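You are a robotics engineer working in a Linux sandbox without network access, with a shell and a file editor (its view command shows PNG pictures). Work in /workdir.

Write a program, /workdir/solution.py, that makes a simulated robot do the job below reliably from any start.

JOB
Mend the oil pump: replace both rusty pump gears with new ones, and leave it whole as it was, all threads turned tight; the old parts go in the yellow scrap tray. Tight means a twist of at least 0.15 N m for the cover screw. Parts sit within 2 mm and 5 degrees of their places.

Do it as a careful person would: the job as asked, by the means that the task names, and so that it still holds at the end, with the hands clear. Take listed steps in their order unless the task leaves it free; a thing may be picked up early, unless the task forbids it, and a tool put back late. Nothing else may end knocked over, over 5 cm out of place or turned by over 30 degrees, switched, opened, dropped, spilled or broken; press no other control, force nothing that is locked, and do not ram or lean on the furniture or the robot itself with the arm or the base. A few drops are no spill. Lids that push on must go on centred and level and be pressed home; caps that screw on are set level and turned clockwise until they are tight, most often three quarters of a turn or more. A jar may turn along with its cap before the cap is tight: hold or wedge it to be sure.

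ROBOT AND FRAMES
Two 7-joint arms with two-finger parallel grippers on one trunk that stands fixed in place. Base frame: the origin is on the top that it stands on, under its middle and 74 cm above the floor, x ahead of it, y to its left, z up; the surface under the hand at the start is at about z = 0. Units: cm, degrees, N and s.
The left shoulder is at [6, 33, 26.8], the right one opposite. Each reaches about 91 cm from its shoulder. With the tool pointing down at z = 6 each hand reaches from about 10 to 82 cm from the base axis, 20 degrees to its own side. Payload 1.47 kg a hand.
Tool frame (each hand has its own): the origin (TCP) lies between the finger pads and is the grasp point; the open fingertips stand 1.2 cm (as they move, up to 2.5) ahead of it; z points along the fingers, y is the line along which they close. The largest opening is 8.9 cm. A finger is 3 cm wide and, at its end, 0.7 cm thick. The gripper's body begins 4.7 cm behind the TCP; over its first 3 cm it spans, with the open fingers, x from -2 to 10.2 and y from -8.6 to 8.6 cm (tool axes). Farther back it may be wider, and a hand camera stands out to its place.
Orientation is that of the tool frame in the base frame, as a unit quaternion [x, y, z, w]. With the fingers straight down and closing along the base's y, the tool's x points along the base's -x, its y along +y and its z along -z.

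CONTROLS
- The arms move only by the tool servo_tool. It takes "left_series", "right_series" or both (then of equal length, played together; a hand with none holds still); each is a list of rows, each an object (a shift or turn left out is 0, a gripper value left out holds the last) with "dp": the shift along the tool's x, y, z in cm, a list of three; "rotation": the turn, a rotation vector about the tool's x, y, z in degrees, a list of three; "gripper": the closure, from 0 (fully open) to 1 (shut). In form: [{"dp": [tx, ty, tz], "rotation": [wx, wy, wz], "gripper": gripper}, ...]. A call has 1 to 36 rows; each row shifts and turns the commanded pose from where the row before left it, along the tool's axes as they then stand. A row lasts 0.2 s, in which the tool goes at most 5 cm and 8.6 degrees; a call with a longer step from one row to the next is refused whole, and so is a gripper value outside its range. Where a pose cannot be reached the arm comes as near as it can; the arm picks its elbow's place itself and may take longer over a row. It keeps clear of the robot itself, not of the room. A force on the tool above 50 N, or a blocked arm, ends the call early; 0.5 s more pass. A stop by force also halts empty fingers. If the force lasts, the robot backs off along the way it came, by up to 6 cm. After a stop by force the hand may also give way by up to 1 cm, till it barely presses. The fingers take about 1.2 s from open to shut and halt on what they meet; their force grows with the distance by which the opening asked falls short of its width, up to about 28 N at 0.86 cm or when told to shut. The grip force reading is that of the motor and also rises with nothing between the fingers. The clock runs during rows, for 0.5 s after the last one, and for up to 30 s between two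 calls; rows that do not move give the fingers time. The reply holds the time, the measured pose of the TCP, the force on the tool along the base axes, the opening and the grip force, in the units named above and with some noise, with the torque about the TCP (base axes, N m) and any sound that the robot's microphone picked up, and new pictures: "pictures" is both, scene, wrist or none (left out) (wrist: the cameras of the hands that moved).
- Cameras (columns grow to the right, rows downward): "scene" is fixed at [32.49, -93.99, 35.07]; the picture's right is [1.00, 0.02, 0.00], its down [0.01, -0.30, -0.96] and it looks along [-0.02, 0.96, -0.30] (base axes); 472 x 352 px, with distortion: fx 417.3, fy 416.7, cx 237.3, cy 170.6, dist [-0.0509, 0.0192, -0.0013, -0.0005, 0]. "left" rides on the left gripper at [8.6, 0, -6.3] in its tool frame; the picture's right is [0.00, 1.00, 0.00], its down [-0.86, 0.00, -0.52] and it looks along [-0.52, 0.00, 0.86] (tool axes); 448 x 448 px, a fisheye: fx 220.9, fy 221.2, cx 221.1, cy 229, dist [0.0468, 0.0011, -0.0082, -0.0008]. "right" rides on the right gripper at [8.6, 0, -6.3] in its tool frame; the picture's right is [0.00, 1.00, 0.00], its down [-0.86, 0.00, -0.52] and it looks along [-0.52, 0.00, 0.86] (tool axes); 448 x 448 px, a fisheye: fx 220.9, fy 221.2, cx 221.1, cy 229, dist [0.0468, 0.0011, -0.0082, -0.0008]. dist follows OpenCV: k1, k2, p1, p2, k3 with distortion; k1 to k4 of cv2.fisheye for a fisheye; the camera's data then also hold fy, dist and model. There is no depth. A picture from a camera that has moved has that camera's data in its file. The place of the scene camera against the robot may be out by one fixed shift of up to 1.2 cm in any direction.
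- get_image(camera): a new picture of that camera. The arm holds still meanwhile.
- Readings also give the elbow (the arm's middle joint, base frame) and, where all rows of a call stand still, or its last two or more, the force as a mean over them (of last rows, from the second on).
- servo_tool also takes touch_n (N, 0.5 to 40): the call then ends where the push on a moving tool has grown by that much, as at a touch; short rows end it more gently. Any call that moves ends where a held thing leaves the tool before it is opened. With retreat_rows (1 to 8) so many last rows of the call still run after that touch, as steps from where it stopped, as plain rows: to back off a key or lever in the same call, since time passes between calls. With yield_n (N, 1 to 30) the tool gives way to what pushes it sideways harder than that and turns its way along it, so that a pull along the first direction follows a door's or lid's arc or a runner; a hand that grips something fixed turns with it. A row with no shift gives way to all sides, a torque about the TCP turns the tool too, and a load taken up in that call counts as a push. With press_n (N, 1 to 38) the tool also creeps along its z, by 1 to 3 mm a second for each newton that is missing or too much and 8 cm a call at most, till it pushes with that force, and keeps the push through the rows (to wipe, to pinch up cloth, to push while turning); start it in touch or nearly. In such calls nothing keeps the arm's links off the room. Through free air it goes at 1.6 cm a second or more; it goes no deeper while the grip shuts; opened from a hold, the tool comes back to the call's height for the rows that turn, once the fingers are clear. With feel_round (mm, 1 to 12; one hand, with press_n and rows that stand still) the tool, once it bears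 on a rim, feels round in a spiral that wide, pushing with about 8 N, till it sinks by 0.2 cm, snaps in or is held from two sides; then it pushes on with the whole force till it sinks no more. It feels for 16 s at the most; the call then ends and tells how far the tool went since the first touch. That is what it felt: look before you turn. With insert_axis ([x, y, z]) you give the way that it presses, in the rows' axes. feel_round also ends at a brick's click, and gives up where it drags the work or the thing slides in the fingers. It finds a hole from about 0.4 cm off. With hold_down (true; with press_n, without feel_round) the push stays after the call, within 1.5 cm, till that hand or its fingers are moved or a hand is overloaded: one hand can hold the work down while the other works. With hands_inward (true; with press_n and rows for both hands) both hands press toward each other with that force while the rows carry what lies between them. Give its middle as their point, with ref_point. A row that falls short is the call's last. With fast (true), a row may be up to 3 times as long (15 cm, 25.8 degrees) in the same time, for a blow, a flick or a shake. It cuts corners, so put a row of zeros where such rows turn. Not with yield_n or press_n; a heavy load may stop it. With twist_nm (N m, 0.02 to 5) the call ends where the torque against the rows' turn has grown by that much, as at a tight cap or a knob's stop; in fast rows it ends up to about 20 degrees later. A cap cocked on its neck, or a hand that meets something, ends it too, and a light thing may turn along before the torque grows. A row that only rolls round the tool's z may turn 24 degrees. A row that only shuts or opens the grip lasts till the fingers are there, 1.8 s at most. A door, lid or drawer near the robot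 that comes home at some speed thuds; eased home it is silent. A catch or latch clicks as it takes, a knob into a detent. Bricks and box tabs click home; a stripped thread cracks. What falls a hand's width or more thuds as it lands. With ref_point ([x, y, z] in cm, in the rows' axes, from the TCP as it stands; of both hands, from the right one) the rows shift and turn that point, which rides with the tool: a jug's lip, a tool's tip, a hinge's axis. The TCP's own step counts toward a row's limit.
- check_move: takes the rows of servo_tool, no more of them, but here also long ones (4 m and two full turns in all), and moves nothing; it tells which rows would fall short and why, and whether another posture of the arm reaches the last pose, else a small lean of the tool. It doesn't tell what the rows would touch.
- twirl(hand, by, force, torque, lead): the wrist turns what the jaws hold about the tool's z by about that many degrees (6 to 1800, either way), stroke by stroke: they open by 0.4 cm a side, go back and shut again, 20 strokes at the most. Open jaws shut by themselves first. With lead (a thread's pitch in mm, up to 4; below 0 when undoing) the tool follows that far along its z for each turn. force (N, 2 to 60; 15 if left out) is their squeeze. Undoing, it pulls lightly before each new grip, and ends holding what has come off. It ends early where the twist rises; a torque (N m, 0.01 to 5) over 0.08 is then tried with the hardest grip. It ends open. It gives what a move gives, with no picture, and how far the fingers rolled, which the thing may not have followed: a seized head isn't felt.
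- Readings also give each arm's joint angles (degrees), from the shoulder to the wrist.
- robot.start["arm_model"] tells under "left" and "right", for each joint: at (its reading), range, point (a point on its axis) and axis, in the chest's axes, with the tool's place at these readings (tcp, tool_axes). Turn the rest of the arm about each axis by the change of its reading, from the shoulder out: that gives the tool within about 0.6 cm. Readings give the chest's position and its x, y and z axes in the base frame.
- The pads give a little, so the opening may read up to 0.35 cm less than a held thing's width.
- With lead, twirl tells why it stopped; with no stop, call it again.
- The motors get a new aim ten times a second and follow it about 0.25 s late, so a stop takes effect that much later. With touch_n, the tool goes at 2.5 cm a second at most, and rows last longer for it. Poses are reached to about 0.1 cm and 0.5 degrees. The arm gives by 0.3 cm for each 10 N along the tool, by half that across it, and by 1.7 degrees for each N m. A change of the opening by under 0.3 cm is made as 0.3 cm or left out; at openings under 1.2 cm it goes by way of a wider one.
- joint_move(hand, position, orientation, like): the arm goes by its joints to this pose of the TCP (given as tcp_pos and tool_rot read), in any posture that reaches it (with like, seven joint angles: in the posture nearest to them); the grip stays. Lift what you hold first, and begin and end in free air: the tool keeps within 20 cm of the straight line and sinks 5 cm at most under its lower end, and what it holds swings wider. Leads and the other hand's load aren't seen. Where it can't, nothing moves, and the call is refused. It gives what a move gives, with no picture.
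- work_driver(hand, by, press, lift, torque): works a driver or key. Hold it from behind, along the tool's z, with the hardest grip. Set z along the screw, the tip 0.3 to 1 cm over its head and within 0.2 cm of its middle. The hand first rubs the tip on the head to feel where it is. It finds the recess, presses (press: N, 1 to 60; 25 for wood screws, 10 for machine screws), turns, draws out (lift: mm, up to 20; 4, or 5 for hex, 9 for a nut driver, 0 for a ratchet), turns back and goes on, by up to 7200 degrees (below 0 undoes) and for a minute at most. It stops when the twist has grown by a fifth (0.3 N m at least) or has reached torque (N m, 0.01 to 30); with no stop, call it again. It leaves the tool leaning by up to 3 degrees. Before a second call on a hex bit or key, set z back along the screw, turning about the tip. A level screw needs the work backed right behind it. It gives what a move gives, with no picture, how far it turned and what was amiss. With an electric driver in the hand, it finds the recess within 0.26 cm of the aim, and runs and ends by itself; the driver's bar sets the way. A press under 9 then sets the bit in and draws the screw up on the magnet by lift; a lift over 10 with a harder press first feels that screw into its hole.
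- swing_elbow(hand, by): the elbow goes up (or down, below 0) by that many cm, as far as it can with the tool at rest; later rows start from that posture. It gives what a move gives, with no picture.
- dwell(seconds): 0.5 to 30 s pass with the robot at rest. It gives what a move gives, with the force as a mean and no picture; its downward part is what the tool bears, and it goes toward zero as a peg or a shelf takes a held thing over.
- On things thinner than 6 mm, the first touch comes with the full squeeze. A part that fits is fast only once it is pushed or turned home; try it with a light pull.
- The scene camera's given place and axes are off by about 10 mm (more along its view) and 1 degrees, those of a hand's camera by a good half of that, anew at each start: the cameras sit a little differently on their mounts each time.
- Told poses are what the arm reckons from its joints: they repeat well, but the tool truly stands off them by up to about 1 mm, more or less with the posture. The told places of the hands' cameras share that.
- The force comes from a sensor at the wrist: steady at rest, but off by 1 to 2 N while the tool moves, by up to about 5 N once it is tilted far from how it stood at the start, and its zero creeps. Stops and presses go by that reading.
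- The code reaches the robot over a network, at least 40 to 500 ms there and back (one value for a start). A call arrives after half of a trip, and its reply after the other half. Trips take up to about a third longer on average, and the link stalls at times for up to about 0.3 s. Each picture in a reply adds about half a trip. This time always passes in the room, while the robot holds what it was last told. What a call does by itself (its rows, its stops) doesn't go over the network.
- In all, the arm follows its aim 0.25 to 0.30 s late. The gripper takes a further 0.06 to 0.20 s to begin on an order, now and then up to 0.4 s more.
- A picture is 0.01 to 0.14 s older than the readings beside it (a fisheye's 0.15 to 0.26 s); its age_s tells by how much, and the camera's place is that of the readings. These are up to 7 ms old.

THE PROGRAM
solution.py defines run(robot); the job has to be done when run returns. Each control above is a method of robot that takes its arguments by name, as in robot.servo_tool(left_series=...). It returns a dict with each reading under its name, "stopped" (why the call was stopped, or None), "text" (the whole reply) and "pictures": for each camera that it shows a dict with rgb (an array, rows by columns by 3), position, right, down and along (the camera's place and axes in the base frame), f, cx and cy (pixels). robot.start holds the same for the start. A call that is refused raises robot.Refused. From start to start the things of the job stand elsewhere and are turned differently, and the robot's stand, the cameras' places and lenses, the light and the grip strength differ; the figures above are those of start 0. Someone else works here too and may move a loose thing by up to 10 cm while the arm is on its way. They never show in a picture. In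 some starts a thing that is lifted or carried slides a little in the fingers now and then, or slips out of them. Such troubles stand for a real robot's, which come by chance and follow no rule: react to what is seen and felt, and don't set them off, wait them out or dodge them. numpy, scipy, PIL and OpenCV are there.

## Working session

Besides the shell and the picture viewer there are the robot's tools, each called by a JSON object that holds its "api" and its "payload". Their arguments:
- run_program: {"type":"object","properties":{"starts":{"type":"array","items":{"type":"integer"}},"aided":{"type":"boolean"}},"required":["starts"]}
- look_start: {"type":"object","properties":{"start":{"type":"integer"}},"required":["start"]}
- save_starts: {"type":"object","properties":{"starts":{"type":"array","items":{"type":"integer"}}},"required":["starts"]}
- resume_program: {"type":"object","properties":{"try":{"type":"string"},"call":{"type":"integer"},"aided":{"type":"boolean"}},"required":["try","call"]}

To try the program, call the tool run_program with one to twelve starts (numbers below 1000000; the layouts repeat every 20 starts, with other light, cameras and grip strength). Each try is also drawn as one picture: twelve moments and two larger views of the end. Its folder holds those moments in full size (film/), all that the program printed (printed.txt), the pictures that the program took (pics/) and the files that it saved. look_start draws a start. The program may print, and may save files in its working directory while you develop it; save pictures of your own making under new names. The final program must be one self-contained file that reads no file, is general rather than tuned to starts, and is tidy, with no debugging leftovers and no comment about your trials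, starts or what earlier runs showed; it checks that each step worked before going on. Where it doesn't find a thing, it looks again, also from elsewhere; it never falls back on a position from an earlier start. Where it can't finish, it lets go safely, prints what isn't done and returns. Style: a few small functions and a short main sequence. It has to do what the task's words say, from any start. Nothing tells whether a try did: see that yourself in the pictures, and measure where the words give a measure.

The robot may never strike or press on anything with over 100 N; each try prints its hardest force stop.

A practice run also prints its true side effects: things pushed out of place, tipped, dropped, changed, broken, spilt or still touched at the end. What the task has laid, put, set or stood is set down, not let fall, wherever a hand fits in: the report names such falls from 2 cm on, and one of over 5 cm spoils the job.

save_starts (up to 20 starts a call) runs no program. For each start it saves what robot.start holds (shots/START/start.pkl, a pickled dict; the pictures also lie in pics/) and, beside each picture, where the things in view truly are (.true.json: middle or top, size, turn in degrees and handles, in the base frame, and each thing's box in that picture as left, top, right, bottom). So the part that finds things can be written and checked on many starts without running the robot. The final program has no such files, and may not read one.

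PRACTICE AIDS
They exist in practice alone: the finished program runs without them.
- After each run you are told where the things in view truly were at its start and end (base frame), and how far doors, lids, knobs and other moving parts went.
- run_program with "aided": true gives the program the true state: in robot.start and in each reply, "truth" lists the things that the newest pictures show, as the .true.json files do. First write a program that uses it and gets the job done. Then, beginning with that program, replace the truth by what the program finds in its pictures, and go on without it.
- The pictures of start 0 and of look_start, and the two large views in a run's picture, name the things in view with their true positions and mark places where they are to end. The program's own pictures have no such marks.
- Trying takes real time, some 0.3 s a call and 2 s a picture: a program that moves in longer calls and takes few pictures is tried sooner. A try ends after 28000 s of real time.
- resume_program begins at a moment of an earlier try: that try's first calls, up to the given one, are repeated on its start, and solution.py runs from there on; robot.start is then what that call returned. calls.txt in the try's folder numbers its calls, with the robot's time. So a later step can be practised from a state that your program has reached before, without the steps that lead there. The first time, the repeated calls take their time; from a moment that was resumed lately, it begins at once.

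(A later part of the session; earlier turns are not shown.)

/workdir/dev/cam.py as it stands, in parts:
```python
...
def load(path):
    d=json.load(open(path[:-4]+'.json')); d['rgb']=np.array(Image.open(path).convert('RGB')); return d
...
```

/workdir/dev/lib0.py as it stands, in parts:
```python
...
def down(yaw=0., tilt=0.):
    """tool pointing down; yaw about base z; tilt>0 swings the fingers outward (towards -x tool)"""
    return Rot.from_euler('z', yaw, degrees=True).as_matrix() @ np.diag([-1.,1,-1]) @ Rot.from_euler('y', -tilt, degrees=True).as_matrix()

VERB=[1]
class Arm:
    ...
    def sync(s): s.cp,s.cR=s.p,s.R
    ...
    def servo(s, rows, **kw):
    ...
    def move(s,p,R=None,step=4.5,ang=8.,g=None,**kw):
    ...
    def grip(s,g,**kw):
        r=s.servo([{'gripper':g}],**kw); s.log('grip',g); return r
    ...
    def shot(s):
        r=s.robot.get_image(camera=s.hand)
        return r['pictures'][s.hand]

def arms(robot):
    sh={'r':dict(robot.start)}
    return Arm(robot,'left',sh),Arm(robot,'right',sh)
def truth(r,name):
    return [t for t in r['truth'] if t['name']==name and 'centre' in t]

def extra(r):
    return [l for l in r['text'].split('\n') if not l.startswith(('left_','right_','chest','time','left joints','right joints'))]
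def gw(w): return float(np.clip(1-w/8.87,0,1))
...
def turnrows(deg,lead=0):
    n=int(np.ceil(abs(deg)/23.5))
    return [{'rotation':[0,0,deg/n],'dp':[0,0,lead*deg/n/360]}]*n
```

```bash
cd /workdir
cat > dev/c1.py <<'EOF'
import json
SH=[]
def snap(A,tag):
    p=A.shot(); SH.append(dict(tag=tag,hand=A.hand,pic=p,tcp=A.p,R=A.R,width=A.get('width'),J=A.get('joint angles')))
def yawof(R): return np.degrees(np.arctan2(-R[1,0],-R[0,0]))
def goto(A,p,yaw,tilt=0,**kw):
    cur=(yawof(A.cR)+45)%360-45
    rows=[]
    if abs(tilt)<1 and A.cR[2,2]<-.999 and abs(yaw-cur)>30:
        d=np.array(p,float)-A.cp; n=int(np.ceil(np.linalg.norm(d)/4.8))
        rest=(yaw-cur)-np.clip(yaw-cur,-8*n,8*n)
        if abs(rest)>1: A.servo(turnrows(-rest))
    rows=A.rows(p,down(yaw,tilt),4.8,8.5)
    c=A.robot.check_move(**{A.hand+'_series':rows[:36]})
    if c['text']!='every row is in reach': print('CHECK',A.hand,np.round(p,1),yaw,c['text'][:400],[k for k in c if k not in('text','truth','stopped','pictures')])
    r=A.move(p,down(yaw,tilt),4.8,8.5,**kw)
    if np.linalg.norm(A.p-p)>.4 or r['stopped']: print('SHORT',A.hand,np.round(p,1),yaw,A.p,r['stopped'],extra(r)); A.sync()
def dirv(a): return np.array([np.cos(np.radians(a)),np.sin(np.radians(a)),0])
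def calib(A,C):
    for yaw,k in ((20,7),(20,0),(110,0),(200,0),(200,6)):
        goto(A,np.array([*C,13.])+k*dirv(yaw),yaw); snap(A,'cal')
def run(robot):
    L,R=arms(robot); VERB[0]=0
    T={}
    def upd(r):
        for t in r['truth']:
            if 'centre' in t: T[(t['name'],round(t['centre'][0]),round(t['centre'][1]))]=t
    upd(robot.start)
    for A in (L,R):
        goto(A,[32,A.p[1],28],0,-20); snap(A,'survey'); upd(A.r)
    get=lambda n:[t for t in T.values() if t['name']==n]
    C=np.array(get('pump cover')[0]['centre'][:2])
    goto(R,[33,min(C[1]-35,-38),28],20); snap(R,'park')
    goto(L,[C[0]+7,C[1],22],20); snap(L,'high')
    calib(L,C)
    for g in get('new pump gear'):
        G=np.array([*g['centre'][:2],13.])
        yaws=(200,130) if G[0]<18 else (20,110) if G[0]>30 else (110,200)
        goto(L,G+7*dirv(yaws[0]),yaws[0]); snap(L,'gear')
        goto(L,G,yaws[0]); snap(L,'gear')
        goto(L,G,yaws[1]); snap(L,'gear')
        if g['centre'][2]<2.5:
            for y in (0,90,180,270): goto(L,G,y); snap(L,'gear')
    S=C+[3.5,-3.1]
    goto(L,[*S,13],200,g=gw(2.1))
    L.move([*S,8.3],step=.6,touch_n=3)
    L.grip(1); print('grip',L.get('finger_force'),L.get('width'),L.get('contact_force'),L.p[2])
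    def sy(): return [t['yaw'] for t in truth(L.r,'cover screw') if t['centre'][0]>C[0]]
    snap(L,'screw')
    for t in (.08,.12,.16,.2,.24,.28):
        r=L.servo([{'rotation':[0,0,3]}]*8,twist_nm=t,pictures='wrist'); print('  tw',t,'STOP' if r['stopped'] else 'no',L.get('wrist_torque')[2],sy(),round(yawof(L.R)))
        L.servo([{'gripper':gw(2.1)},{'gripper':1}])
    for t in (.08,.14):
        r=L.servo([{'rotation':[0,0,-3]}]*8,twist_nm=t,pictures='wrist'); print('  undo',t,'STOP' if r['stopped'] else 'no',L.get('wrist_torque')[2],sy(),round(yawof(L.R)))
    L.grip(gw(2.1)); L.sync()
    L.move([*S,14],down(yawof(L.R)))
    goto(L,[33,max(C[1]+35,38),28],20,g=0); snap(L,'park')
    goto(R,[C[0]+7,C[1],22],20); snap(R,'high')
    calib(R,C); upd(R.r)
    pickle.dump(dict(shots=SH,truth=list(T.values()),last=R.r['truth']),open('shots.pkl','wb'))
EOF
cat dev/lib0.py dev/c1.py > solution.py
```

```text
(no output)
```

{"api": "run_program", "payload": {"starts": [9,11,2,6], "aided": true}}

```text
start 9: the program ran to its end; ended at 104 s after 112 calls; force stops 0; side effects: none; picture: runs/015_start9/film.png
truly, at the start (base frame, cm): new pump gear middle [35.6, 17.4, 2.1], turned -53.0 degrees; new pump gear middle [26.5, 42.8, 2.6], turned 31.0 degrees; pump cover middle [27.2, 8.0, 6.1], turned -90.0 degrees; cover screw middle [23.7, 11.1, 5.4], turned -90.0 degrees; cover screw middle [30.7, 4.9, 5.4], turned -90.0 degrees; yellow scrap tray top [21.9, -21.3, 0.4], turned -120.0 degrees; leaflet middle [64.5, 2.6, 13.3], turned -92.0 degrees; red hex key middle [39.2, 26.7, 5.7], turned -101.0 degrees; gear board middle [35.1, 27.5, 1.6], turned -101.0 degrees
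truly, at the end (base frame, cm): new pump gear middle [35.6, 17.4, 2.1], turned -53.0 degrees; new pump gear middle [26.5, 42.8, 2.6], turned 31.0 degrees; pump cover middle [27.2, 8.0, 6.1], turned -90.0 degrees; cover screw middle [23.7, 11.1, 5.4], turned -90.0 degrees; cover screw middle [30.7, 4.9, 5.4], turned -90.0 degrees; yellow scrap tray top [21.9, -21.3, 0.4], turned -120.0 degrees; red hex key middle [39.2, 26.7, 5.7], turned -101.0 degrees; gear board middle [35.1, 27.5, 1.6], turned -101.0 degrees; yellow scrap tray middle [21.9, -21.3, 1.5], turned -120.0 degrees; leaflet middle [64.5, 2.6, 13.3], turned -92.0 degrees
the last pose) ['left hand would fall short']
SHORT left [35.6 17.4 13. ] 270 [40.05 20.78 13.33] None ['left hand out of reach, approached as far as the arm can: row 1 (row 1: joint 2, 7 at its end (1 is at the shoulder); short by 2.7 cm and 8.0 degrees)']
SHORT left [24.1 49.4 13. ] 110 [33.95 53.23 12.87] None []
CHECK left [26.5 42.8 13. ] 110 left hand would fall short: row 1, 2, 3 (row 1: joint 2, 7 at its end (1 is at the shoulder); short by 4.3 cm and 7.0 degrees; another posture of the arm reaches the last pose) ['left hand would fall short']
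SHORT left [26.5 42.8 13. ] 110 [34.   53.21 12.82] None ['left hand out of reach, approached as far as the arm can: row 1 (row 1: joint 2, 7 at its end (1 is at the shoulder); short by 4.3 cm and 7.0 degrees)']
SHORT left [26.5 42.8 13. ] 200 [22.79 59.71 12.83] None []
CHECK left [30.7  4.9 13. ] 200 left hand would fall short: row 1, 2, 3, 4, 5, 6, 7, 8, 9, 10, 12 (row 1: joint 2, 7 at its end (1 is at the shoulder); short by 4.7 cm and 7.0 degrees; another posture of the arm reaches the last pose) ['left hand would fall short']
SHORT left [30.7  4.9 13. ] 200 [22.66 59.76 12.93] None ['left hand out of reach, approached as far as the arm can: row 1 (row 1: joint 2, 7 at its end (1 is at the shoulder); short by 4.7 cm and 7.0 degrees)']
grip 18.1 0.0 [-0.4, -0.1, 0.1] 12.9
  tw 0.08 no 0.0 [-90.0] 90
  tw 0.12 no 0.01 [-90.0] 66
  tw 0.16 no 0.0 [-90.0] 42
  tw 0.2 no 0.0 [-90.0] 18
  tw 0.24 no 0.0 [-90.0] -6
  tw 0.28 no 0.0 [-90.0] -30
  undo 0.08 no 0.0 [-90.0] -6
  undo 0.14 no 0.0 [-90.0] 18
CHECK left [33. 43. 28.] 20 left hand would fall short: row 2 (row 2: the arm would meet the robot's body; short by 2.1 cm and 0.0 degrees; another posture of the arm reaches the last pose) ['left hand would fall short']
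SHORT left [33. 43. 28.] 20 [28.79 26.09 16.02] None ["left hand out of reach, approached as far as the arm can: row 2 (row 2: the arm would meet the robot's body; short by 2.1 cm and 0.0 degrees)"]
CHECK right [21.6  5.9 13. ] 200 right hand would fall short: row 2 (row 2: the arm would meet the other arm; short by 0.9 cm and 0.0 degrees; no clear posture reaches the last pose from here; it does with the tool turned by [5.0, -14.0, 0.0] degrees about the base axes) ['right hand would fall short']
SHORT right [21.6  5.9 13. ] 200 [25.67 12.85 12.99] None ['right hand out of reach, approached as far as the arm can: row 2 (row 2: the arm would meet the other arm; short by 0.9 cm and 0.0 degrees)']

start 11: the program ran to its end; ended at 104 s after 113 calls; force stops 0; side effects: none; picture: runs/015_start11/film.png
truly, at the start (base frame, cm): new pump gear middle [26.2, 4.9, 2.2], turned -29.0 degrees; new pump gear middle [33.5, -12.3, 2.6], turned 78.0 degrees; pump cover middle [22.2, -12.0, 6.1], turned -90.0 degrees; cover screw middle [18.7, -8.9, 5.4], turned -90.0 degrees; cover screw middle [25.7, -15.1, 5.4], turned -90.0 degrees; yellow scrap tray top [31.6, -40.9, 0.4], turned -70.0 degrees; leaflet middle [52.8, -24.5, 13.3], turned -92.0 degrees; yellow scrap tray middle [31.6, -40.9, 1.5], turned -70.0 degrees; red hex key middle [25.4, 14.2, 5.7], turned -78.0 degrees; gear board middle [21.3, 13.3, 1.6], turned -78.0 degrees
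truly, at the end (base frame, cm): new pump gear middle [26.2, 4.9, 2.2], turned -29.0 degrees; new pump gear middle [33.5, -12.3, 2.6], turned 78.0 degrees; pump cover middle [22.2, -12.0, 6.1], turned -90.0 degrees; cover screw middle [18.7, -8.9, 5.4], turned -90.0 degrees; cover screw middle [25.7, -15.1, 5.4], turned -108.0 degrees; yellow scrap tray top [31.6, -40.9, 0.4], turned -70.0 degrees; red hex key middle [25.4, 14.2, 5.7], turned -78.0 degrees; gear board middle [21.3, 13.3, 1.6], turned -78.0 degrees; yellow scrap tray middle [31.6, -40.9, 1.5], turned -70.0 degrees; leaflet middle [52.8, -24.5, 13.3], turned -92.0 degrees
grip 27.6 1.28 [0.8, -1.1, 0.1] 8.32
  tw 0.08 STOP -0.02 [-90.0] -163
  tw 0.12 STOP 0.0 [-95.0] 174
  tw 0.16 STOP -0.04 [-101.0] 168
  tw 0.2 STOP -0.05 [-104.0] 165
  tw 0.24 STOP 0.04 [-107.0] 160
  tw 0.28 no 0.07 [-108.0] 136
  undo 0.08 no -0.03 [-108.0] 160
  undo 0.14 STOP 0.02 [-108.0] 164

start 2: the program ran to its end; ended at 87 s after 99 calls; force stops 0; side effects: none; picture: runs/015_start2/film.png
truly, at the start (base frame, cm): new pump gear middle [18.6, 29.2, 2.6], turned -150.0 degrees; new pump gear middle [27.5, 18.7, 2.6], turned -151.0 degrees; pump cover middle [27.2, 28.0, 6.1], turned -90.0 degrees; cover screw middle [23.7, 31.1, 5.4], turned -90.0 degrees; cover screw middle [30.7, 24.9, 5.4], turned -90.0 degrees; yellow scrap tray top [20.9, -5.4, 0.4], turned -118.0 degrees; red hex key middle [25.2, 48.0, 5.7], turned -62.0 degrees; leaflet middle [50.0, 35.6, 13.3], turned -93.0 degrees; gear board middle [21.5, 46.0, 1.6], turned -62.0 degrees; yellow scrap tray middle [20.9, -5.4, 1.5], turned -118.0 degrees
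truly, at the end (base frame, cm): new pump gear middle [18.6, 29.2, 2.6], turned -150.0 degrees; new pump gear middle [27.5, 18.7, 2.6], turned -151.0 degrees; pump cover middle [27.2, 28.0, 6.1], turned -90.0 degrees; cover screw middle [23.7, 31.1, 5.4], turned -90.0 degrees; cover screw middle [30.7, 24.9, 5.4], turned -90.0 degrees; red hex key middle [25.2, 48.0, 5.7], turned -62.0 degrees; gear board middle [21.5, 46.0, 1.6], turned -62.0 degrees; leaflet middle [50.0, 35.6, 13.3], turned -93.0 degrees; yellow scrap tray middle [20.9, -5.4, 1.5], turned -118.0 degrees
he last pose) ['left hand would fall short']
SHORT left [25.1 25.3 13. ] 110 [27.16 28.21 12.96] None ["left hand out of reach, approached as far as the arm can: row 1 (row 1: the arm would meet the robot's body; short by 3.6 cm and 8.0 degrees)"]
CHECK left [27.5 18.7 13. ] 110 left hand would fall short: row 1, 2 (row 1: the arm would meet the robot's body; short by 4.8 cm and 8.0 degrees; another posture of the arm reaches the last pose) ['left hand would fall short']
SHORT left [27.5 18.7 13. ] 110 [27.16 28.21 12.96] None ["left hand out of reach, approached as far as the arm can: row 1 (row 1: the arm would meet the robot's body; short by 4.8 cm and 8.0 degrees)"]
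CHECK left [27.5 18.7 13. ] 200 left hand would fall short: row 1, 2 (row 1: the arm would meet the robot's body; short by 4.8 cm and 8.0 degrees; another posture of the arm reaches the last pose) ['left hand would fall short']
SHORT left [27.5 18.7 13. ] 200 [27.16 28.21 12.96] None ["left hand out of reach, approached as far as the arm can: row 1 (row 1: the arm would meet the robot's body; short by 4.8 cm and 8.0 degrees)"]
CHECK left [30.7 24.9 13. ] 200 left hand would fall short: row 1, 2 (row 1: the arm would meet the robot's body; short by 2.4 cm and 8.0 degrees; another posture of the arm reaches the last pose) ['left hand would fall short']
SHORT left [30.7 24.9 13. ] 200 [27.16 28.21 12.95] None ["left hand out of reach, approached as far as the arm can: row 1 (row 1: the arm would meet the robot's body; short by 2.4 cm and 8.0 degrees)"]
grip 22.9 0.0 [-0.2, -0.3, 0.0] 12.95
  tw 0.08 no 0.0 [-90.0] 11
  tw 0.12 no 0.01 [-90.0] -13
  tw 0.16 no 0.0 [-90.0] -37
  tw 0.2 no 0.01 [-90.0] -61
  tw 0.24 no 0.0 [-90.0] -85
  tw 0.28 no 0.0 [-90.0] -110
  undo 0.08 no 0.01 [-90.0] -86
  undo 0.14 no 0.01 [-90.0] -61
CHECK right [27.2 28.  13. ] 110 right hand would fall short: row 1 (row 1: joint 7 at its end (1 is at the shoulder); short by 0.1 cm and 7.0 degrees; another posture of the arm reaches the last pose) ['right hand would fall short']
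CHECK right [21.6 25.9 13. ] 200 right hand would fall short: row 1, 2 (row 1: joint 7 at its end (1 is at the shoulder); short by 3.0 cm and 0.0 degrees; another posture of the arm reaches the last pose) ['right hand would fall short']
SHORT right [21.6 25.9 13. ] 200 [27.25 27.83 12.91] None ['right hand out of reach, approached as far as the arm can: row 1 (row 1: joint 7 at its end (1 is at the shoulder); short by 3.0 cm and 0.0 degrees)']

start 6: the program ran to its end; ended at 129 s after 96 calls; force stops 0; side effects: none; picture: runs/015_start6/film.png
truly, at the start (base frame, cm): new pump gear middle [6.7, 9.5, 2.6], turned 24.0 degrees; new pump gear middle [29.4, -0.6, 2.6], turned 6.0 degrees; pump cover middle [17.2, -12.0, 6.1], turned -90.0 degrees; cover screw middle [13.7, -8.9, 5.4], turned -90.0 degrees; cover screw middle [20.7, -15.1, 5.4], turned -90.0 degrees; yellow scrap tray top [30.0, -43.9, 0.4], turned -88.0 degrees; red hex key middle [31.5, 9.6, 5.7], turned -89.0 degrees; leaflet middle [56.8, -10.8, 13.3], turned -90.0 degrees; yellow scrap tray middle [30.0, -43.9, 1.5], turned -88.0 degrees; gear board middle [27.3, 9.6, 1.6], turned -89.0 degrees
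truly, at the end (base frame, cm): new pump gear middle [6.7, 9.5, 2.6], turned 24.0 degrees; new pump gear middle [29.4, -0.6, 2.6], turned 6.0 degrees; pump cover middle [17.2, -12.0, 6.1], turned -90.0 degrees; cover screw middle [13.7, -8.9, 5.4], turned -90.0 degrees; cover screw middle [20.7, -15.1, 5.4], turned -92.0 degrees; yellow scrap tray top [30.0, -43.9, 0.4], turned -88.0 degrees; gear board middle [27.3, 9.6, 1.6], turned -89.0 degrees; red hex key middle [31.5, 9.6, 5.7], turned -89.0 degrees; yellow scrap tray middle [30.0, -43.9, 1.5], turned -88.0 degrees; leaflet middle [56.8, -10.8, 13.3], turned -90.0 degrees
CHECK left [ 0.1  7.1 13. ] 200 left hand would fall short: row 4, 5, 6 (row 4: the arm would meet the robot's body; short by 1.0 cm and 0.0 degrees; another posture of the arm reaches the last pose) ['left hand would fall short']
SHORT left [ 0.1  7.1 13. ] 200 [ 4.37 -0.79 12.99] None ["left hand out of reach, approached as far as the arm can: row 4 (row 4: the arm would meet the robot's body; short by 1.0 cm and 0.0 degrees)"]
CHECK left [ 6.7  9.5 13. ] 200 left hand would fall short: row 1, 2, 3 (row 1: the arm would meet the robot's body; short by 3.5 cm and 0.0 degrees; another posture of the arm reaches the last pose) ['left hand would fall short']
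SHORT left [ 6.7  9.5 13. ] 200 [ 4.4  -0.82 12.99] None ["left hand out of reach, approached as far as the arm can: row 1 (row 1: the arm would meet the robot's body; short by 3.5 cm and 0.0 degrees)"]
CHECK left [ 6.7  9.5 13. ] 130 left hand would fall short: row 1, 2, 3 (row 1: the arm would meet the robot's body; short by 3.5 cm and 8.0 degrees; no clear posture reaches the last pose from here; it does with the tool turned by [-23.0, -20.0, 0.0] degrees about the base axes) ['left hand would fall short']
SHORT left [ 6.7  9.5 13. ] 130 [ 4.4  -0.82 12.99] None ["left hand out of reach, approached as far as the arm can: row 1 (row 1: the arm would meet the robot's body; short by 3.5 cm and 8.0 degrees)"]
SHORT left [27.  6. 13.] 110 [13.84 20.81 13.03] None []
grip 26.7 1.27 [0.1, -0.5, 0.0] 8.28
  tw 0.08 STOP -0.04 [-91.0] -166
  tw 0.12 STOP -0.04 [-93.0] -172
  tw 0.16 no 0.05 [-97.0] 165
  tw 0.2 no 0.09 [-98.0] 141
  tw 0.24 no 0.04 [-98.0] 117
  tw 0.28 no 0.12 [-99.0] 93
  undo 0.08 STOP 0.14 [-99.0] 95
  undo 0.14 no -0.05 [-93.0] 119
```

```bash
cd /workdir; ls runs | tail -4; ls runs/$(ls runs | tail -1)
```

```text
015_start11
015_start2
015_start6
015_start9
calls.txt
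film
film.png
pics
printed.txt
shots.pkl
solution.py
```

```bash
cd /workdir; ls; ls dev runs | head -80; cat dev/lib0.py; cat dev/cam.py; cat dev/mont.py
```

```text
dev
pics
runs
shots
solution.py
start0
v
dev:
c1.py
cam.py
e1.py
e10.py
e11.py
e2.py
e3.py
e4.py
e5.py
e6.py
e7.py
e8.py
e9.py
lib0.py
mont.py

runs:
002_start0
003_start0
004_start0
005_start0
006_start0
007_start0
008_start0
009_start0
010_start0
011_start0
012_start0
013_start0
014_start0
015_start11
015_start2
015_start6
015_start9
import numpy as np, cv2, pickle
from scipy.spatial.transform import Rotation as Rot

def down(yaw=0., tilt=0.):
    """tool pointing down; yaw about base z; tilt>0 swings the fingers outward (towards -x tool)"""
    return Rot.from_euler('z', yaw, degrees=True).as_matrix() @ np.diag([-1.,1,-1]) @ Rot.from_euler('y', -tilt, degrees=True).as_matrix()

VERB=[1]
class Arm:
    def __init__(s, robot, hand, shared):
        s.robot, s.hand, s.sh = robot, hand, shared; s.sync()
    def sync(s): s.cp,s.cR=s.p,s.R
    @property
    def r(s): return s.sh['r']
    def get(s,k): return s.sh['r'][f'{s.hand}_{k}']
    @property
    def p(s): return np.array(s.get('tcp_pos'),float)
    @property
    def R(s): return Rot.from_quat(s.get('tool_rot')).as_matrix()
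    def keep(s, r):
        s.sh['r'] = {**s.sh['r'], **r}
        return r
    def rows(s, p, R, step=4.5, ang=8., n=None):
        p0,R0=s.cp,s.cR
        rv=Rot.from_matrix(R0.T@R).as_rotvec(degrees=True)
        d=np.array(p,float)-p0
        n=n or max(1,int(np.ceil(max(np.linalg.norm(d)/step,np.linalg.norm(rv)/ang))))
        out=[];Rc=R0
        for i in range(n):
            out.append({'dp':(Rc.T@d/n).tolist(),'rotation':(rv/n).tolist()})
            Rc=Rc@Rot.from_rotvec(rv/n,degrees=True).as_matrix()
        return out
    def servo(s, rows, **kw):
        r=s.keep(s.robot.servo_tool(**{s.hand+'_series':rows},**kw))
        p,R=s.cp.copy(),s.cR
        for w in rows:
            p=p+R@np.array(w.get('dp',[0,0,0.])); R=R@Rot.from_rotvec(w.get('rotation',[0,0,0.]),degrees=True).as_matrix()
        if 'feel_round' in kw or 'yield_n' in kw or 'twist_nm' in kw: s.sync()
        elif 'press_n' in kw:
            s.cp=p+R[:,2]*((s.p-p)@R[:,2]); s.cR=R
        elif r['stopped']:
            d=p-s.cp; d/=np.linalg.norm(d)+1e-9
            s.cp=s.cp+d*((s.p-s.cp)@d)
        else: s.cp,s.cR=p,R
        return r
    def move(s,p,R=None,step=4.5,ang=8.,g=None,**kw):
        R=s.cR if R is None else R
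        rows=s.rows(p,R,step,ang)
        if g is not None: rows[0]['gripper']=g
        while len(rows)>36:
            s.servo(rows[:36]); rows=rows[36:]
        r=s.servo(rows,**kw)
        s.log('move',np.round(p,2))
        return r
    def grip(s,g,**kw):
        r=s.servo([{'gripper':g}],**kw); s.log('grip',g); return r
    def log(s,*a):
        if VERB[0]: print(s.hand[0],*a,'->',s.p,'w',s.get('width'),'ff',s.get('finger_force'),'F',s.get('contact_force'),'T',s.get('wrist_torque'),'J7',s.get('joint angles')[6],(s.r.get('stopped') or '')[:17],'t',s.r['time'])
    def shot(s):
        r=s.robot.get_image(camera=s.hand)
        return r['pictures'][s.hand]

def arms(robot):
    sh={'r':dict(robot.start)}
    return Arm(robot,'left',sh),Arm(robot,'right',sh)
def truth(r,name):
    return [t for t in r['truth'] if t['name']==name and 'centre' in t]

def extra(r):
    return [l for l in r['text'].split('\n') if not l.startswith(('left_','right_','chest','time','left joints','right joints'))]
def gw(w): return float(np.clip(1-w/8.87,0,1))
def tr(r,*names):
    for n in names:
        print('   TRUE',n,[(t['centre'],t['yaw'],t['foot_top_z']) for t in truth(r,n)])
def settle(A,p,R,tol=.03,n=4):
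    v=VERB[0]; VERB[0]=0; out=[]
    for i in range(n):
        e=A.p-p; a=np.linalg.norm(Rot.from_matrix(A.R@R.T).as_rotvec(degrees=True))
        out.append((e.round(2).tolist(),round(float(a),2)))
        if np.abs(e).max()<tol: break
        A.move(p,R)
    VERB[0]=v; print('settle',out)
def roll(A,deg,step=23,**kw):
    n=int(np.ceil(abs(deg)/step))
    r=A.servo([{'rotation':[0,0,deg/n]}]*n,**kw); A.log('roll',deg); return r
def turnrows(deg,lead=0):
    n=int(np.ceil(abs(deg)/23.5))
    return [{'rotation':[0,0,deg/n],'dp':[0,0,lead*deg/n/360]}]*n
import numpy as np, cv2, json
from PIL import Image
from scipy.spatial.transform import Rotation as Rot
from scipy.optimize import least_squares
def load(path):
    d=json.load(open(path[:-4]+'.json')); d['rgb']=np.array(Image.open(path).convert('RGB')); return d
class View:
    def __init__(s,pic,fix=np.zeros(6)):
        s.pic=pic; s.rgb=pic['rgb']
        A=np.array([pic['right'],pic['down'],pic['along']],float).T
        u,_,vt=np.linalg.svd(A); s.A0=u@vt; s.c0=np.array(pic['position'],float); s.set(fix)
    def set(s,fix):
        s.c=s.c0+s.A0@fix[:3]; s.A=s.A0@Rot.from_rotvec(fix[3:],degrees=True).as_matrix(); return s
    def project(s,P):
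        q=(np.asarray(P,float)-s.c)@s.A
        r=np.hypot(q[...,0],q[...,1])+1e-12; th=np.arctan2(r,q[...,2]); k=s.pic['dist']; t2=th*th
        d=th*(1+t2*(k[0]+t2*(k[1]+t2*(k[2]+t2*k[3]))))/r
        return np.stack([s.pic['f']*d*q[...,0]+s.pic['cx'],s.pic['fy']*d*q[...,1]+s.pic['cy']],-1)
    def ray(s,uv):
        uv=np.asarray(uv,float); x=(uv[...,0]-s.pic['cx'])/s.pic['f']; y=(uv[...,1]-s.pic['cy'])/s.pic['fy']
        rd=np.hypot(x,y)+1e-12; th=rd.copy(); k=s.pic['dist']
        for _ in range(8):
            t2=th*th; th=rd/(1+t2*(k[0]+t2*(k[1]+t2*(k[2]+t2*k[3]))))
        return np.stack([np.sin(th)*x/rd,np.sin(th)*y/rd,np.cos(th)],-1)@s.A.T
    def hit(s,uv,z):
        d=s.ray(uv); return s.c+d*((z-s.c[2])/d[...,2])[...,None]
    def top(s,c,z,half,res):
        n=int(round(half/res)); g=np.arange(-n,n+1)*res
        P=np.stack(np.broadcast_arrays(c[0]-g[:,None],c[1]-g[None,:],z),-1)
        uv=s.project(P).astype(np.float32)
        return cv2.remap(s.rgb,uv[...,0],uv[...,1],cv2.INTER_CUBIC)
import sys
from PIL import Image
def mont(files,out,cols=2,scale=2,rot=False,crop=None):
    ims=[Image.open(f).convert('RGB') if isinstance(f,str) else Image.fromarray(f) for f in files]
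    if crop: ims=[i.crop(crop) for i in ims]
    if rot: ims=[i.rotate(180) for i in ims]
    ims=[i.resize((int(i.width*scale),int(i.height*scale)),Image.BICUBIC) for i in ims]
    w=max(i.width for i in ims);h=max(i.height for i in ims)
    W=Image.new('RGB',(w*min(cols,len(ims)),h*((len(ims)+cols-1)//cols)))
    for j,i in enumerate(ims): W.paste(i,((j%cols)*w,(j//cols)*h))
    W.save(out)
```

```bash
cd /workdir; cat dev/c1.py; python3 -c "
import pickle,json
s=pickle.load(open('shots/0/start.pkl','rb'))
print(s.keys())
print(json.dumps(s['arm_model'],indent=0,default=str)[:4000])
for k in s:
    if k not in('pictures','arm_model'): print(k, s[k])
"
```

```text
import json
SH=[]
def snap(A,tag):
    p=A.shot(); SH.append(dict(tag=tag,hand=A.hand,pic=p,tcp=A.p,R=A.R,width=A.get('width'),J=A.get('joint angles')))
def yawof(R): return np.degrees(np.arctan2(-R[1,0],-R[0,0]))
def goto(A,p,yaw,tilt=0,**kw):
    cur=(yawof(A.cR)+45)%360-45
    rows=[]
    if abs(tilt)<1 and A.cR[2,2]<-.999 and abs(yaw-cur)>30:
        d=np.array(p,float)-A.cp; n=int(np.ceil(np.linalg.norm(d)/4.8))
        rest=(yaw-cur)-np.clip(yaw-cur,-8*n,8*n)
        if abs(rest)>1: A.servo(turnrows(-rest))
    rows=A.rows(p,down(yaw,tilt),4.8,8.5)
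    c=A.robot.check_move(**{A.hand+'_series':rows[:36]})
    if c['text']!='every row is in reach': print('CHECK',A.hand,np.round(p,1),yaw,c['text'][:400],[k for k in c if k not in('text','truth','stopped','pictures')])
    r=A.move(p,down(yaw,tilt),4.8,8.5,**kw)
    if np.linalg.norm(A.p-p)>.4 or r['stopped']: print('SHORT',A.hand,np.round(p,1),yaw,A.p,r['stopped'],extra(r)); A.sync()
def dirv(a): return np.array([np.cos(np.radians(a)),np.sin(np.radians(a)),0])
def calib(A,C):
    for yaw,k in ((20,7),(20,0),(110,0),(200,0),(200,6)):
        goto(A,np.array([*C,13.])+k*dirv(yaw),yaw); snap(A,'cal')
def run(robot):
    L,R=arms(robot); VERB[0]=0
    T={}
    def upd(r):
        for t in r['truth']:
            if 'centre' in t: T[(t['name'],round(t['centre'][0]),round(t['centre'][1]))]=t
    upd(robot.start)
    for A in (L,R):
        goto(A,[32,A.p[1],28],0,-20); snap(A,'survey'); upd(A.r)
    get=lambda n:[t for t in T.values() if t['name']==n]
    C=np.array(get('pump cover')[0]['centre'][:2])
    goto(R,[33,min(C[1]-35,-38),28],20); snap(R,'park')
    goto(L,[C[0]+7,C[1],22],20); snap(L,'high')
    calib(L,C)
    for g in get('new pump gear'):
        G=np.array([*g['centre'][:2],13.])
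        yaws=(200,130) if G[0]<18 else (20,110) if G[0]>30 else (110,200)
        goto(L,G+7*dirv(yaws[0]),yaws[0]); snap(L,'gear')
        goto(L,G,yaws[0]); snap(L,'gear')
        goto(L,G,yaws[1]); snap(L,'gear')
        if g['centre'][2]<2.5:
            for y in (0,90,180,270): goto(L,G,y); snap(L,'gear')
    S=C+[3.5,-3.1]
    goto(L,[*S,13],200,g=gw(2.1))
    L.move([*S,8.3],step=.6,touch_n=3)
    L.grip(1); print('grip',L.get('finger_force'),L.get('width'),L.get('contact_force'),L.p[2])
    def sy(): return [t['yaw'] for t in truth(L.r,'cover screw') if t['centre'][0]>C[0]]
    snap(L,'screw')
    for t in (.08,.12,.16,.2,.24,.28):
        r=L.servo([{'rotation':[0,0,3]}]*8,twist_nm=t,pictures='wrist'); print('  tw',t,'STOP' if r['stopped'] else 'no',L.get('wrist_torque')[2],sy(),round(yawof(L.R)))
        L.servo([{'gripper':gw(2.1)},{'gripper':1}])
    for t in (.08,.14):
        r=L.servo([{'rotation':[0,0,-3]}]*8,twist_nm=t,pictures='wrist'); print('  undo',t,'STOP' if r['stopped'] else 'no',L.get('wrist_torque')[2],sy(),round(yawof(L.R)))
    L.grip(gw(2.1)); L.sync()
    L.move([*S,14],down(yawof(L.R)))
    goto(L,[33,max(C[1]+35,38),28],20,g=0); snap(L,'park')
    goto(R,[C[0]+7,C[1],22],20); snap(R,'high')
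    calib(R,C); upd(R.r)
    pickle.dump(dict(shots=SH,truth=list(T.values()),last=R.r['truth']),open('shots.pkl','wb'))
dict_keys(['stopped', 'text', 'time', 'left_tcp_pos', 'left_tool_rot', 'left_contact_force', 'left_wrist_torque', 'left_width', 'left_finger_force', 'left_joint angles', 'left_elbow', 'right_tcp_pos', 'right_tool_rot', 'right_contact_force', 'right_wrist_torque', 'right_width', 'right_finger_force', 'right_joint angles', 'right_elbow', 'chest position', 'chest axes', 'pictures', 'arm_model'])
{
"left": {
"at": [
27.47,
8.07,
11.97,
102.54,
-1.77,
69.61,
-140.08
],
"range": [
[
-175.0,
175.0
],
[
-116.0,
118.0
],
[
-175.0,
175.0
],
[
-3.0,
181.0
],
[
-175.0,
175.0
],
[
-95.0,
178.0
],
[
-175.0,
175.0
]
],
"point": [
[
6.0,
33.0,
0.0
],
[
6.0,
33.0,
0.0
],
[
9.65,
31.1,
29.01
],
[
13.66,
27.79,
28.29
],
[
40.49,
5.63,
23.6
],
[
40.49,
5.63,
23.6
],
[
46.31,
0.75,
13.9
]
],
"axis": [
[
0.0,
0.0,
-1.0
],
[
0.4613,
0.8872,
0.0
],
[
-0.1245,
0.0647,
-0.9901
],
[
0.6335,
0.7732,
-0.0291
],
[
-0.7184,
0.6017,
0.349
],
[
0.6421,
0.7667,
-0.0001
],
[
0.0006,
-0.0003,
1.0
]
],
"slides": [
false,
false,
false,
false,
false,
false,
false
],
"tcp": [
46.3,
0.76,
-1.08
],
"tool_axes": [
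[
-1.0,
0.0005,
0.0006
],
[
0.0005,
1.0,
0.0003
],
[
-0.0006,
0.0003,
-1.0
]
]
},
"right": {
"at": [
-69.54,
-18.92,
43.11,
118.98,
13.29,
75.4,
148.56
],
"range": [
[
-175.0,
175.0
],
[
-116.0,
118.0
],
[
-175.0,
175.0
],
[
-3.0,
181.0
],
[
-175.0,
175.0
],
[
-95.0,
178.0
],
[
-175.0,
175.0
]
],
"point": [
[
6.0,
-33.0,
0.0
],
[
6.0,
-33.0,
0.0
],
[
2.68,
-24.1,
27.72
],
[
7.31,
-26.24,
28.96
],
[
38.15,
-42.98,
27.66
],
[
38.15,
-42.98,
27.66
],
[
44.65,
-46.94,
17.96
]
],
"axis": [
[
0.0,
0.0,
1.0
],
[
0.9369,
0.3496,
0.0
],
[
-0.1133,
0.3037,
0.946
],
[
0.4579,
0.8609,
-0.2216
],
[
0.8262,
-0.5042,
-0.2513
],
[
0.5211,
0.8535,
0.001
],
[
0.0012,
0.0004,
-1.0
]
],
"slides": [
false,
false,
false,
false,
false,
false,
false
],
"tcp": [
44.67,
-46.93,
2.98
],
"tool_axes": [
[
-1.0,
-0.0007,
-0.0012
],
[
-0.0007,
1.0,
0.0004
],
[
0.0012,
0.0004,
-1.0
]
]
}
}
stopped None
text time: 0.0
left_tcp_pos: [46.28, 0.8, 25.7]
left_tool_rot: [0.0, 1.0, 0.0, 0.0]
left_contact_force: [0.0, 0.0, 0.0]
left_wrist_torque: [0.0, 0.0, 0.0]
left_width: 8.87
left_finger_force: 0.2
left_joint angles: [27.5, 8.1, 12.0, 102.5, -1.8, 69.6, -140.1]
left_elbow: [13.61, 27.81, 55.1]
right_tcp_pos: [44.68, -46.93, 29.79]
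right_tool_rot: [-0.001, 1.0, 0.0, 0.001]
right_contact_force: [0.0, 0.0, 0.0]
right_wrist_torque: [0.0, 0.0, 0.0]
right_width: 8.87
right_finger_force: 0.0
right_joint angles: [-69.5, -18.9, 43.1, 119.0, 13.3, 75.4, 148.6]
right_elbow: [7.31, -26.2, 55.79]
chest position: [0.01, 0.01, 26.79]
chest axes: [[1.0, 0.0004, 0.0], [-0.0004, 1.0, 0.0], [0.0, 0.0, 1.0]]
time 0.0
left_tcp_pos [46.28, 0.8, 25.7]
left_tool_rot [0.0, 1.0, 0.0, 0.0]
left_contact_force [0.0, 0.0, 0.0]
left_wrist_torque [0.0, 0.0, 0.0]
left_width 8.87
left_finger_force 0.2
left_joint angles [27.5, 8.1, 12.0, 102.5, -1.8, 69.6, -140.1]
left_elbow [13.61, 27.81, 55.1]
right_tcp_pos [44.68, -46.93, 29.79]
right_tool_rot [-0.001, 1.0, 0.0, 0.001]
right_contact_force [0.0, 0.0, 0.0]
right_wrist_torque [0.0, 0.0, 0.0]
right_width 8.87
right_finger_force 0.0
right_joint angles [-69.5, -18.9, 43.1, 119.0, 13.3, 75.4, 148.6]
right_elbow [7.31, -26.2, 55.79]
chest position [0.01, 0.01, 26.79]
chest axes [[1.0, 0.0004, 0.0], [-0.0004, 1.0, 0.0], [0.0, 0.0, 1.0]]
```

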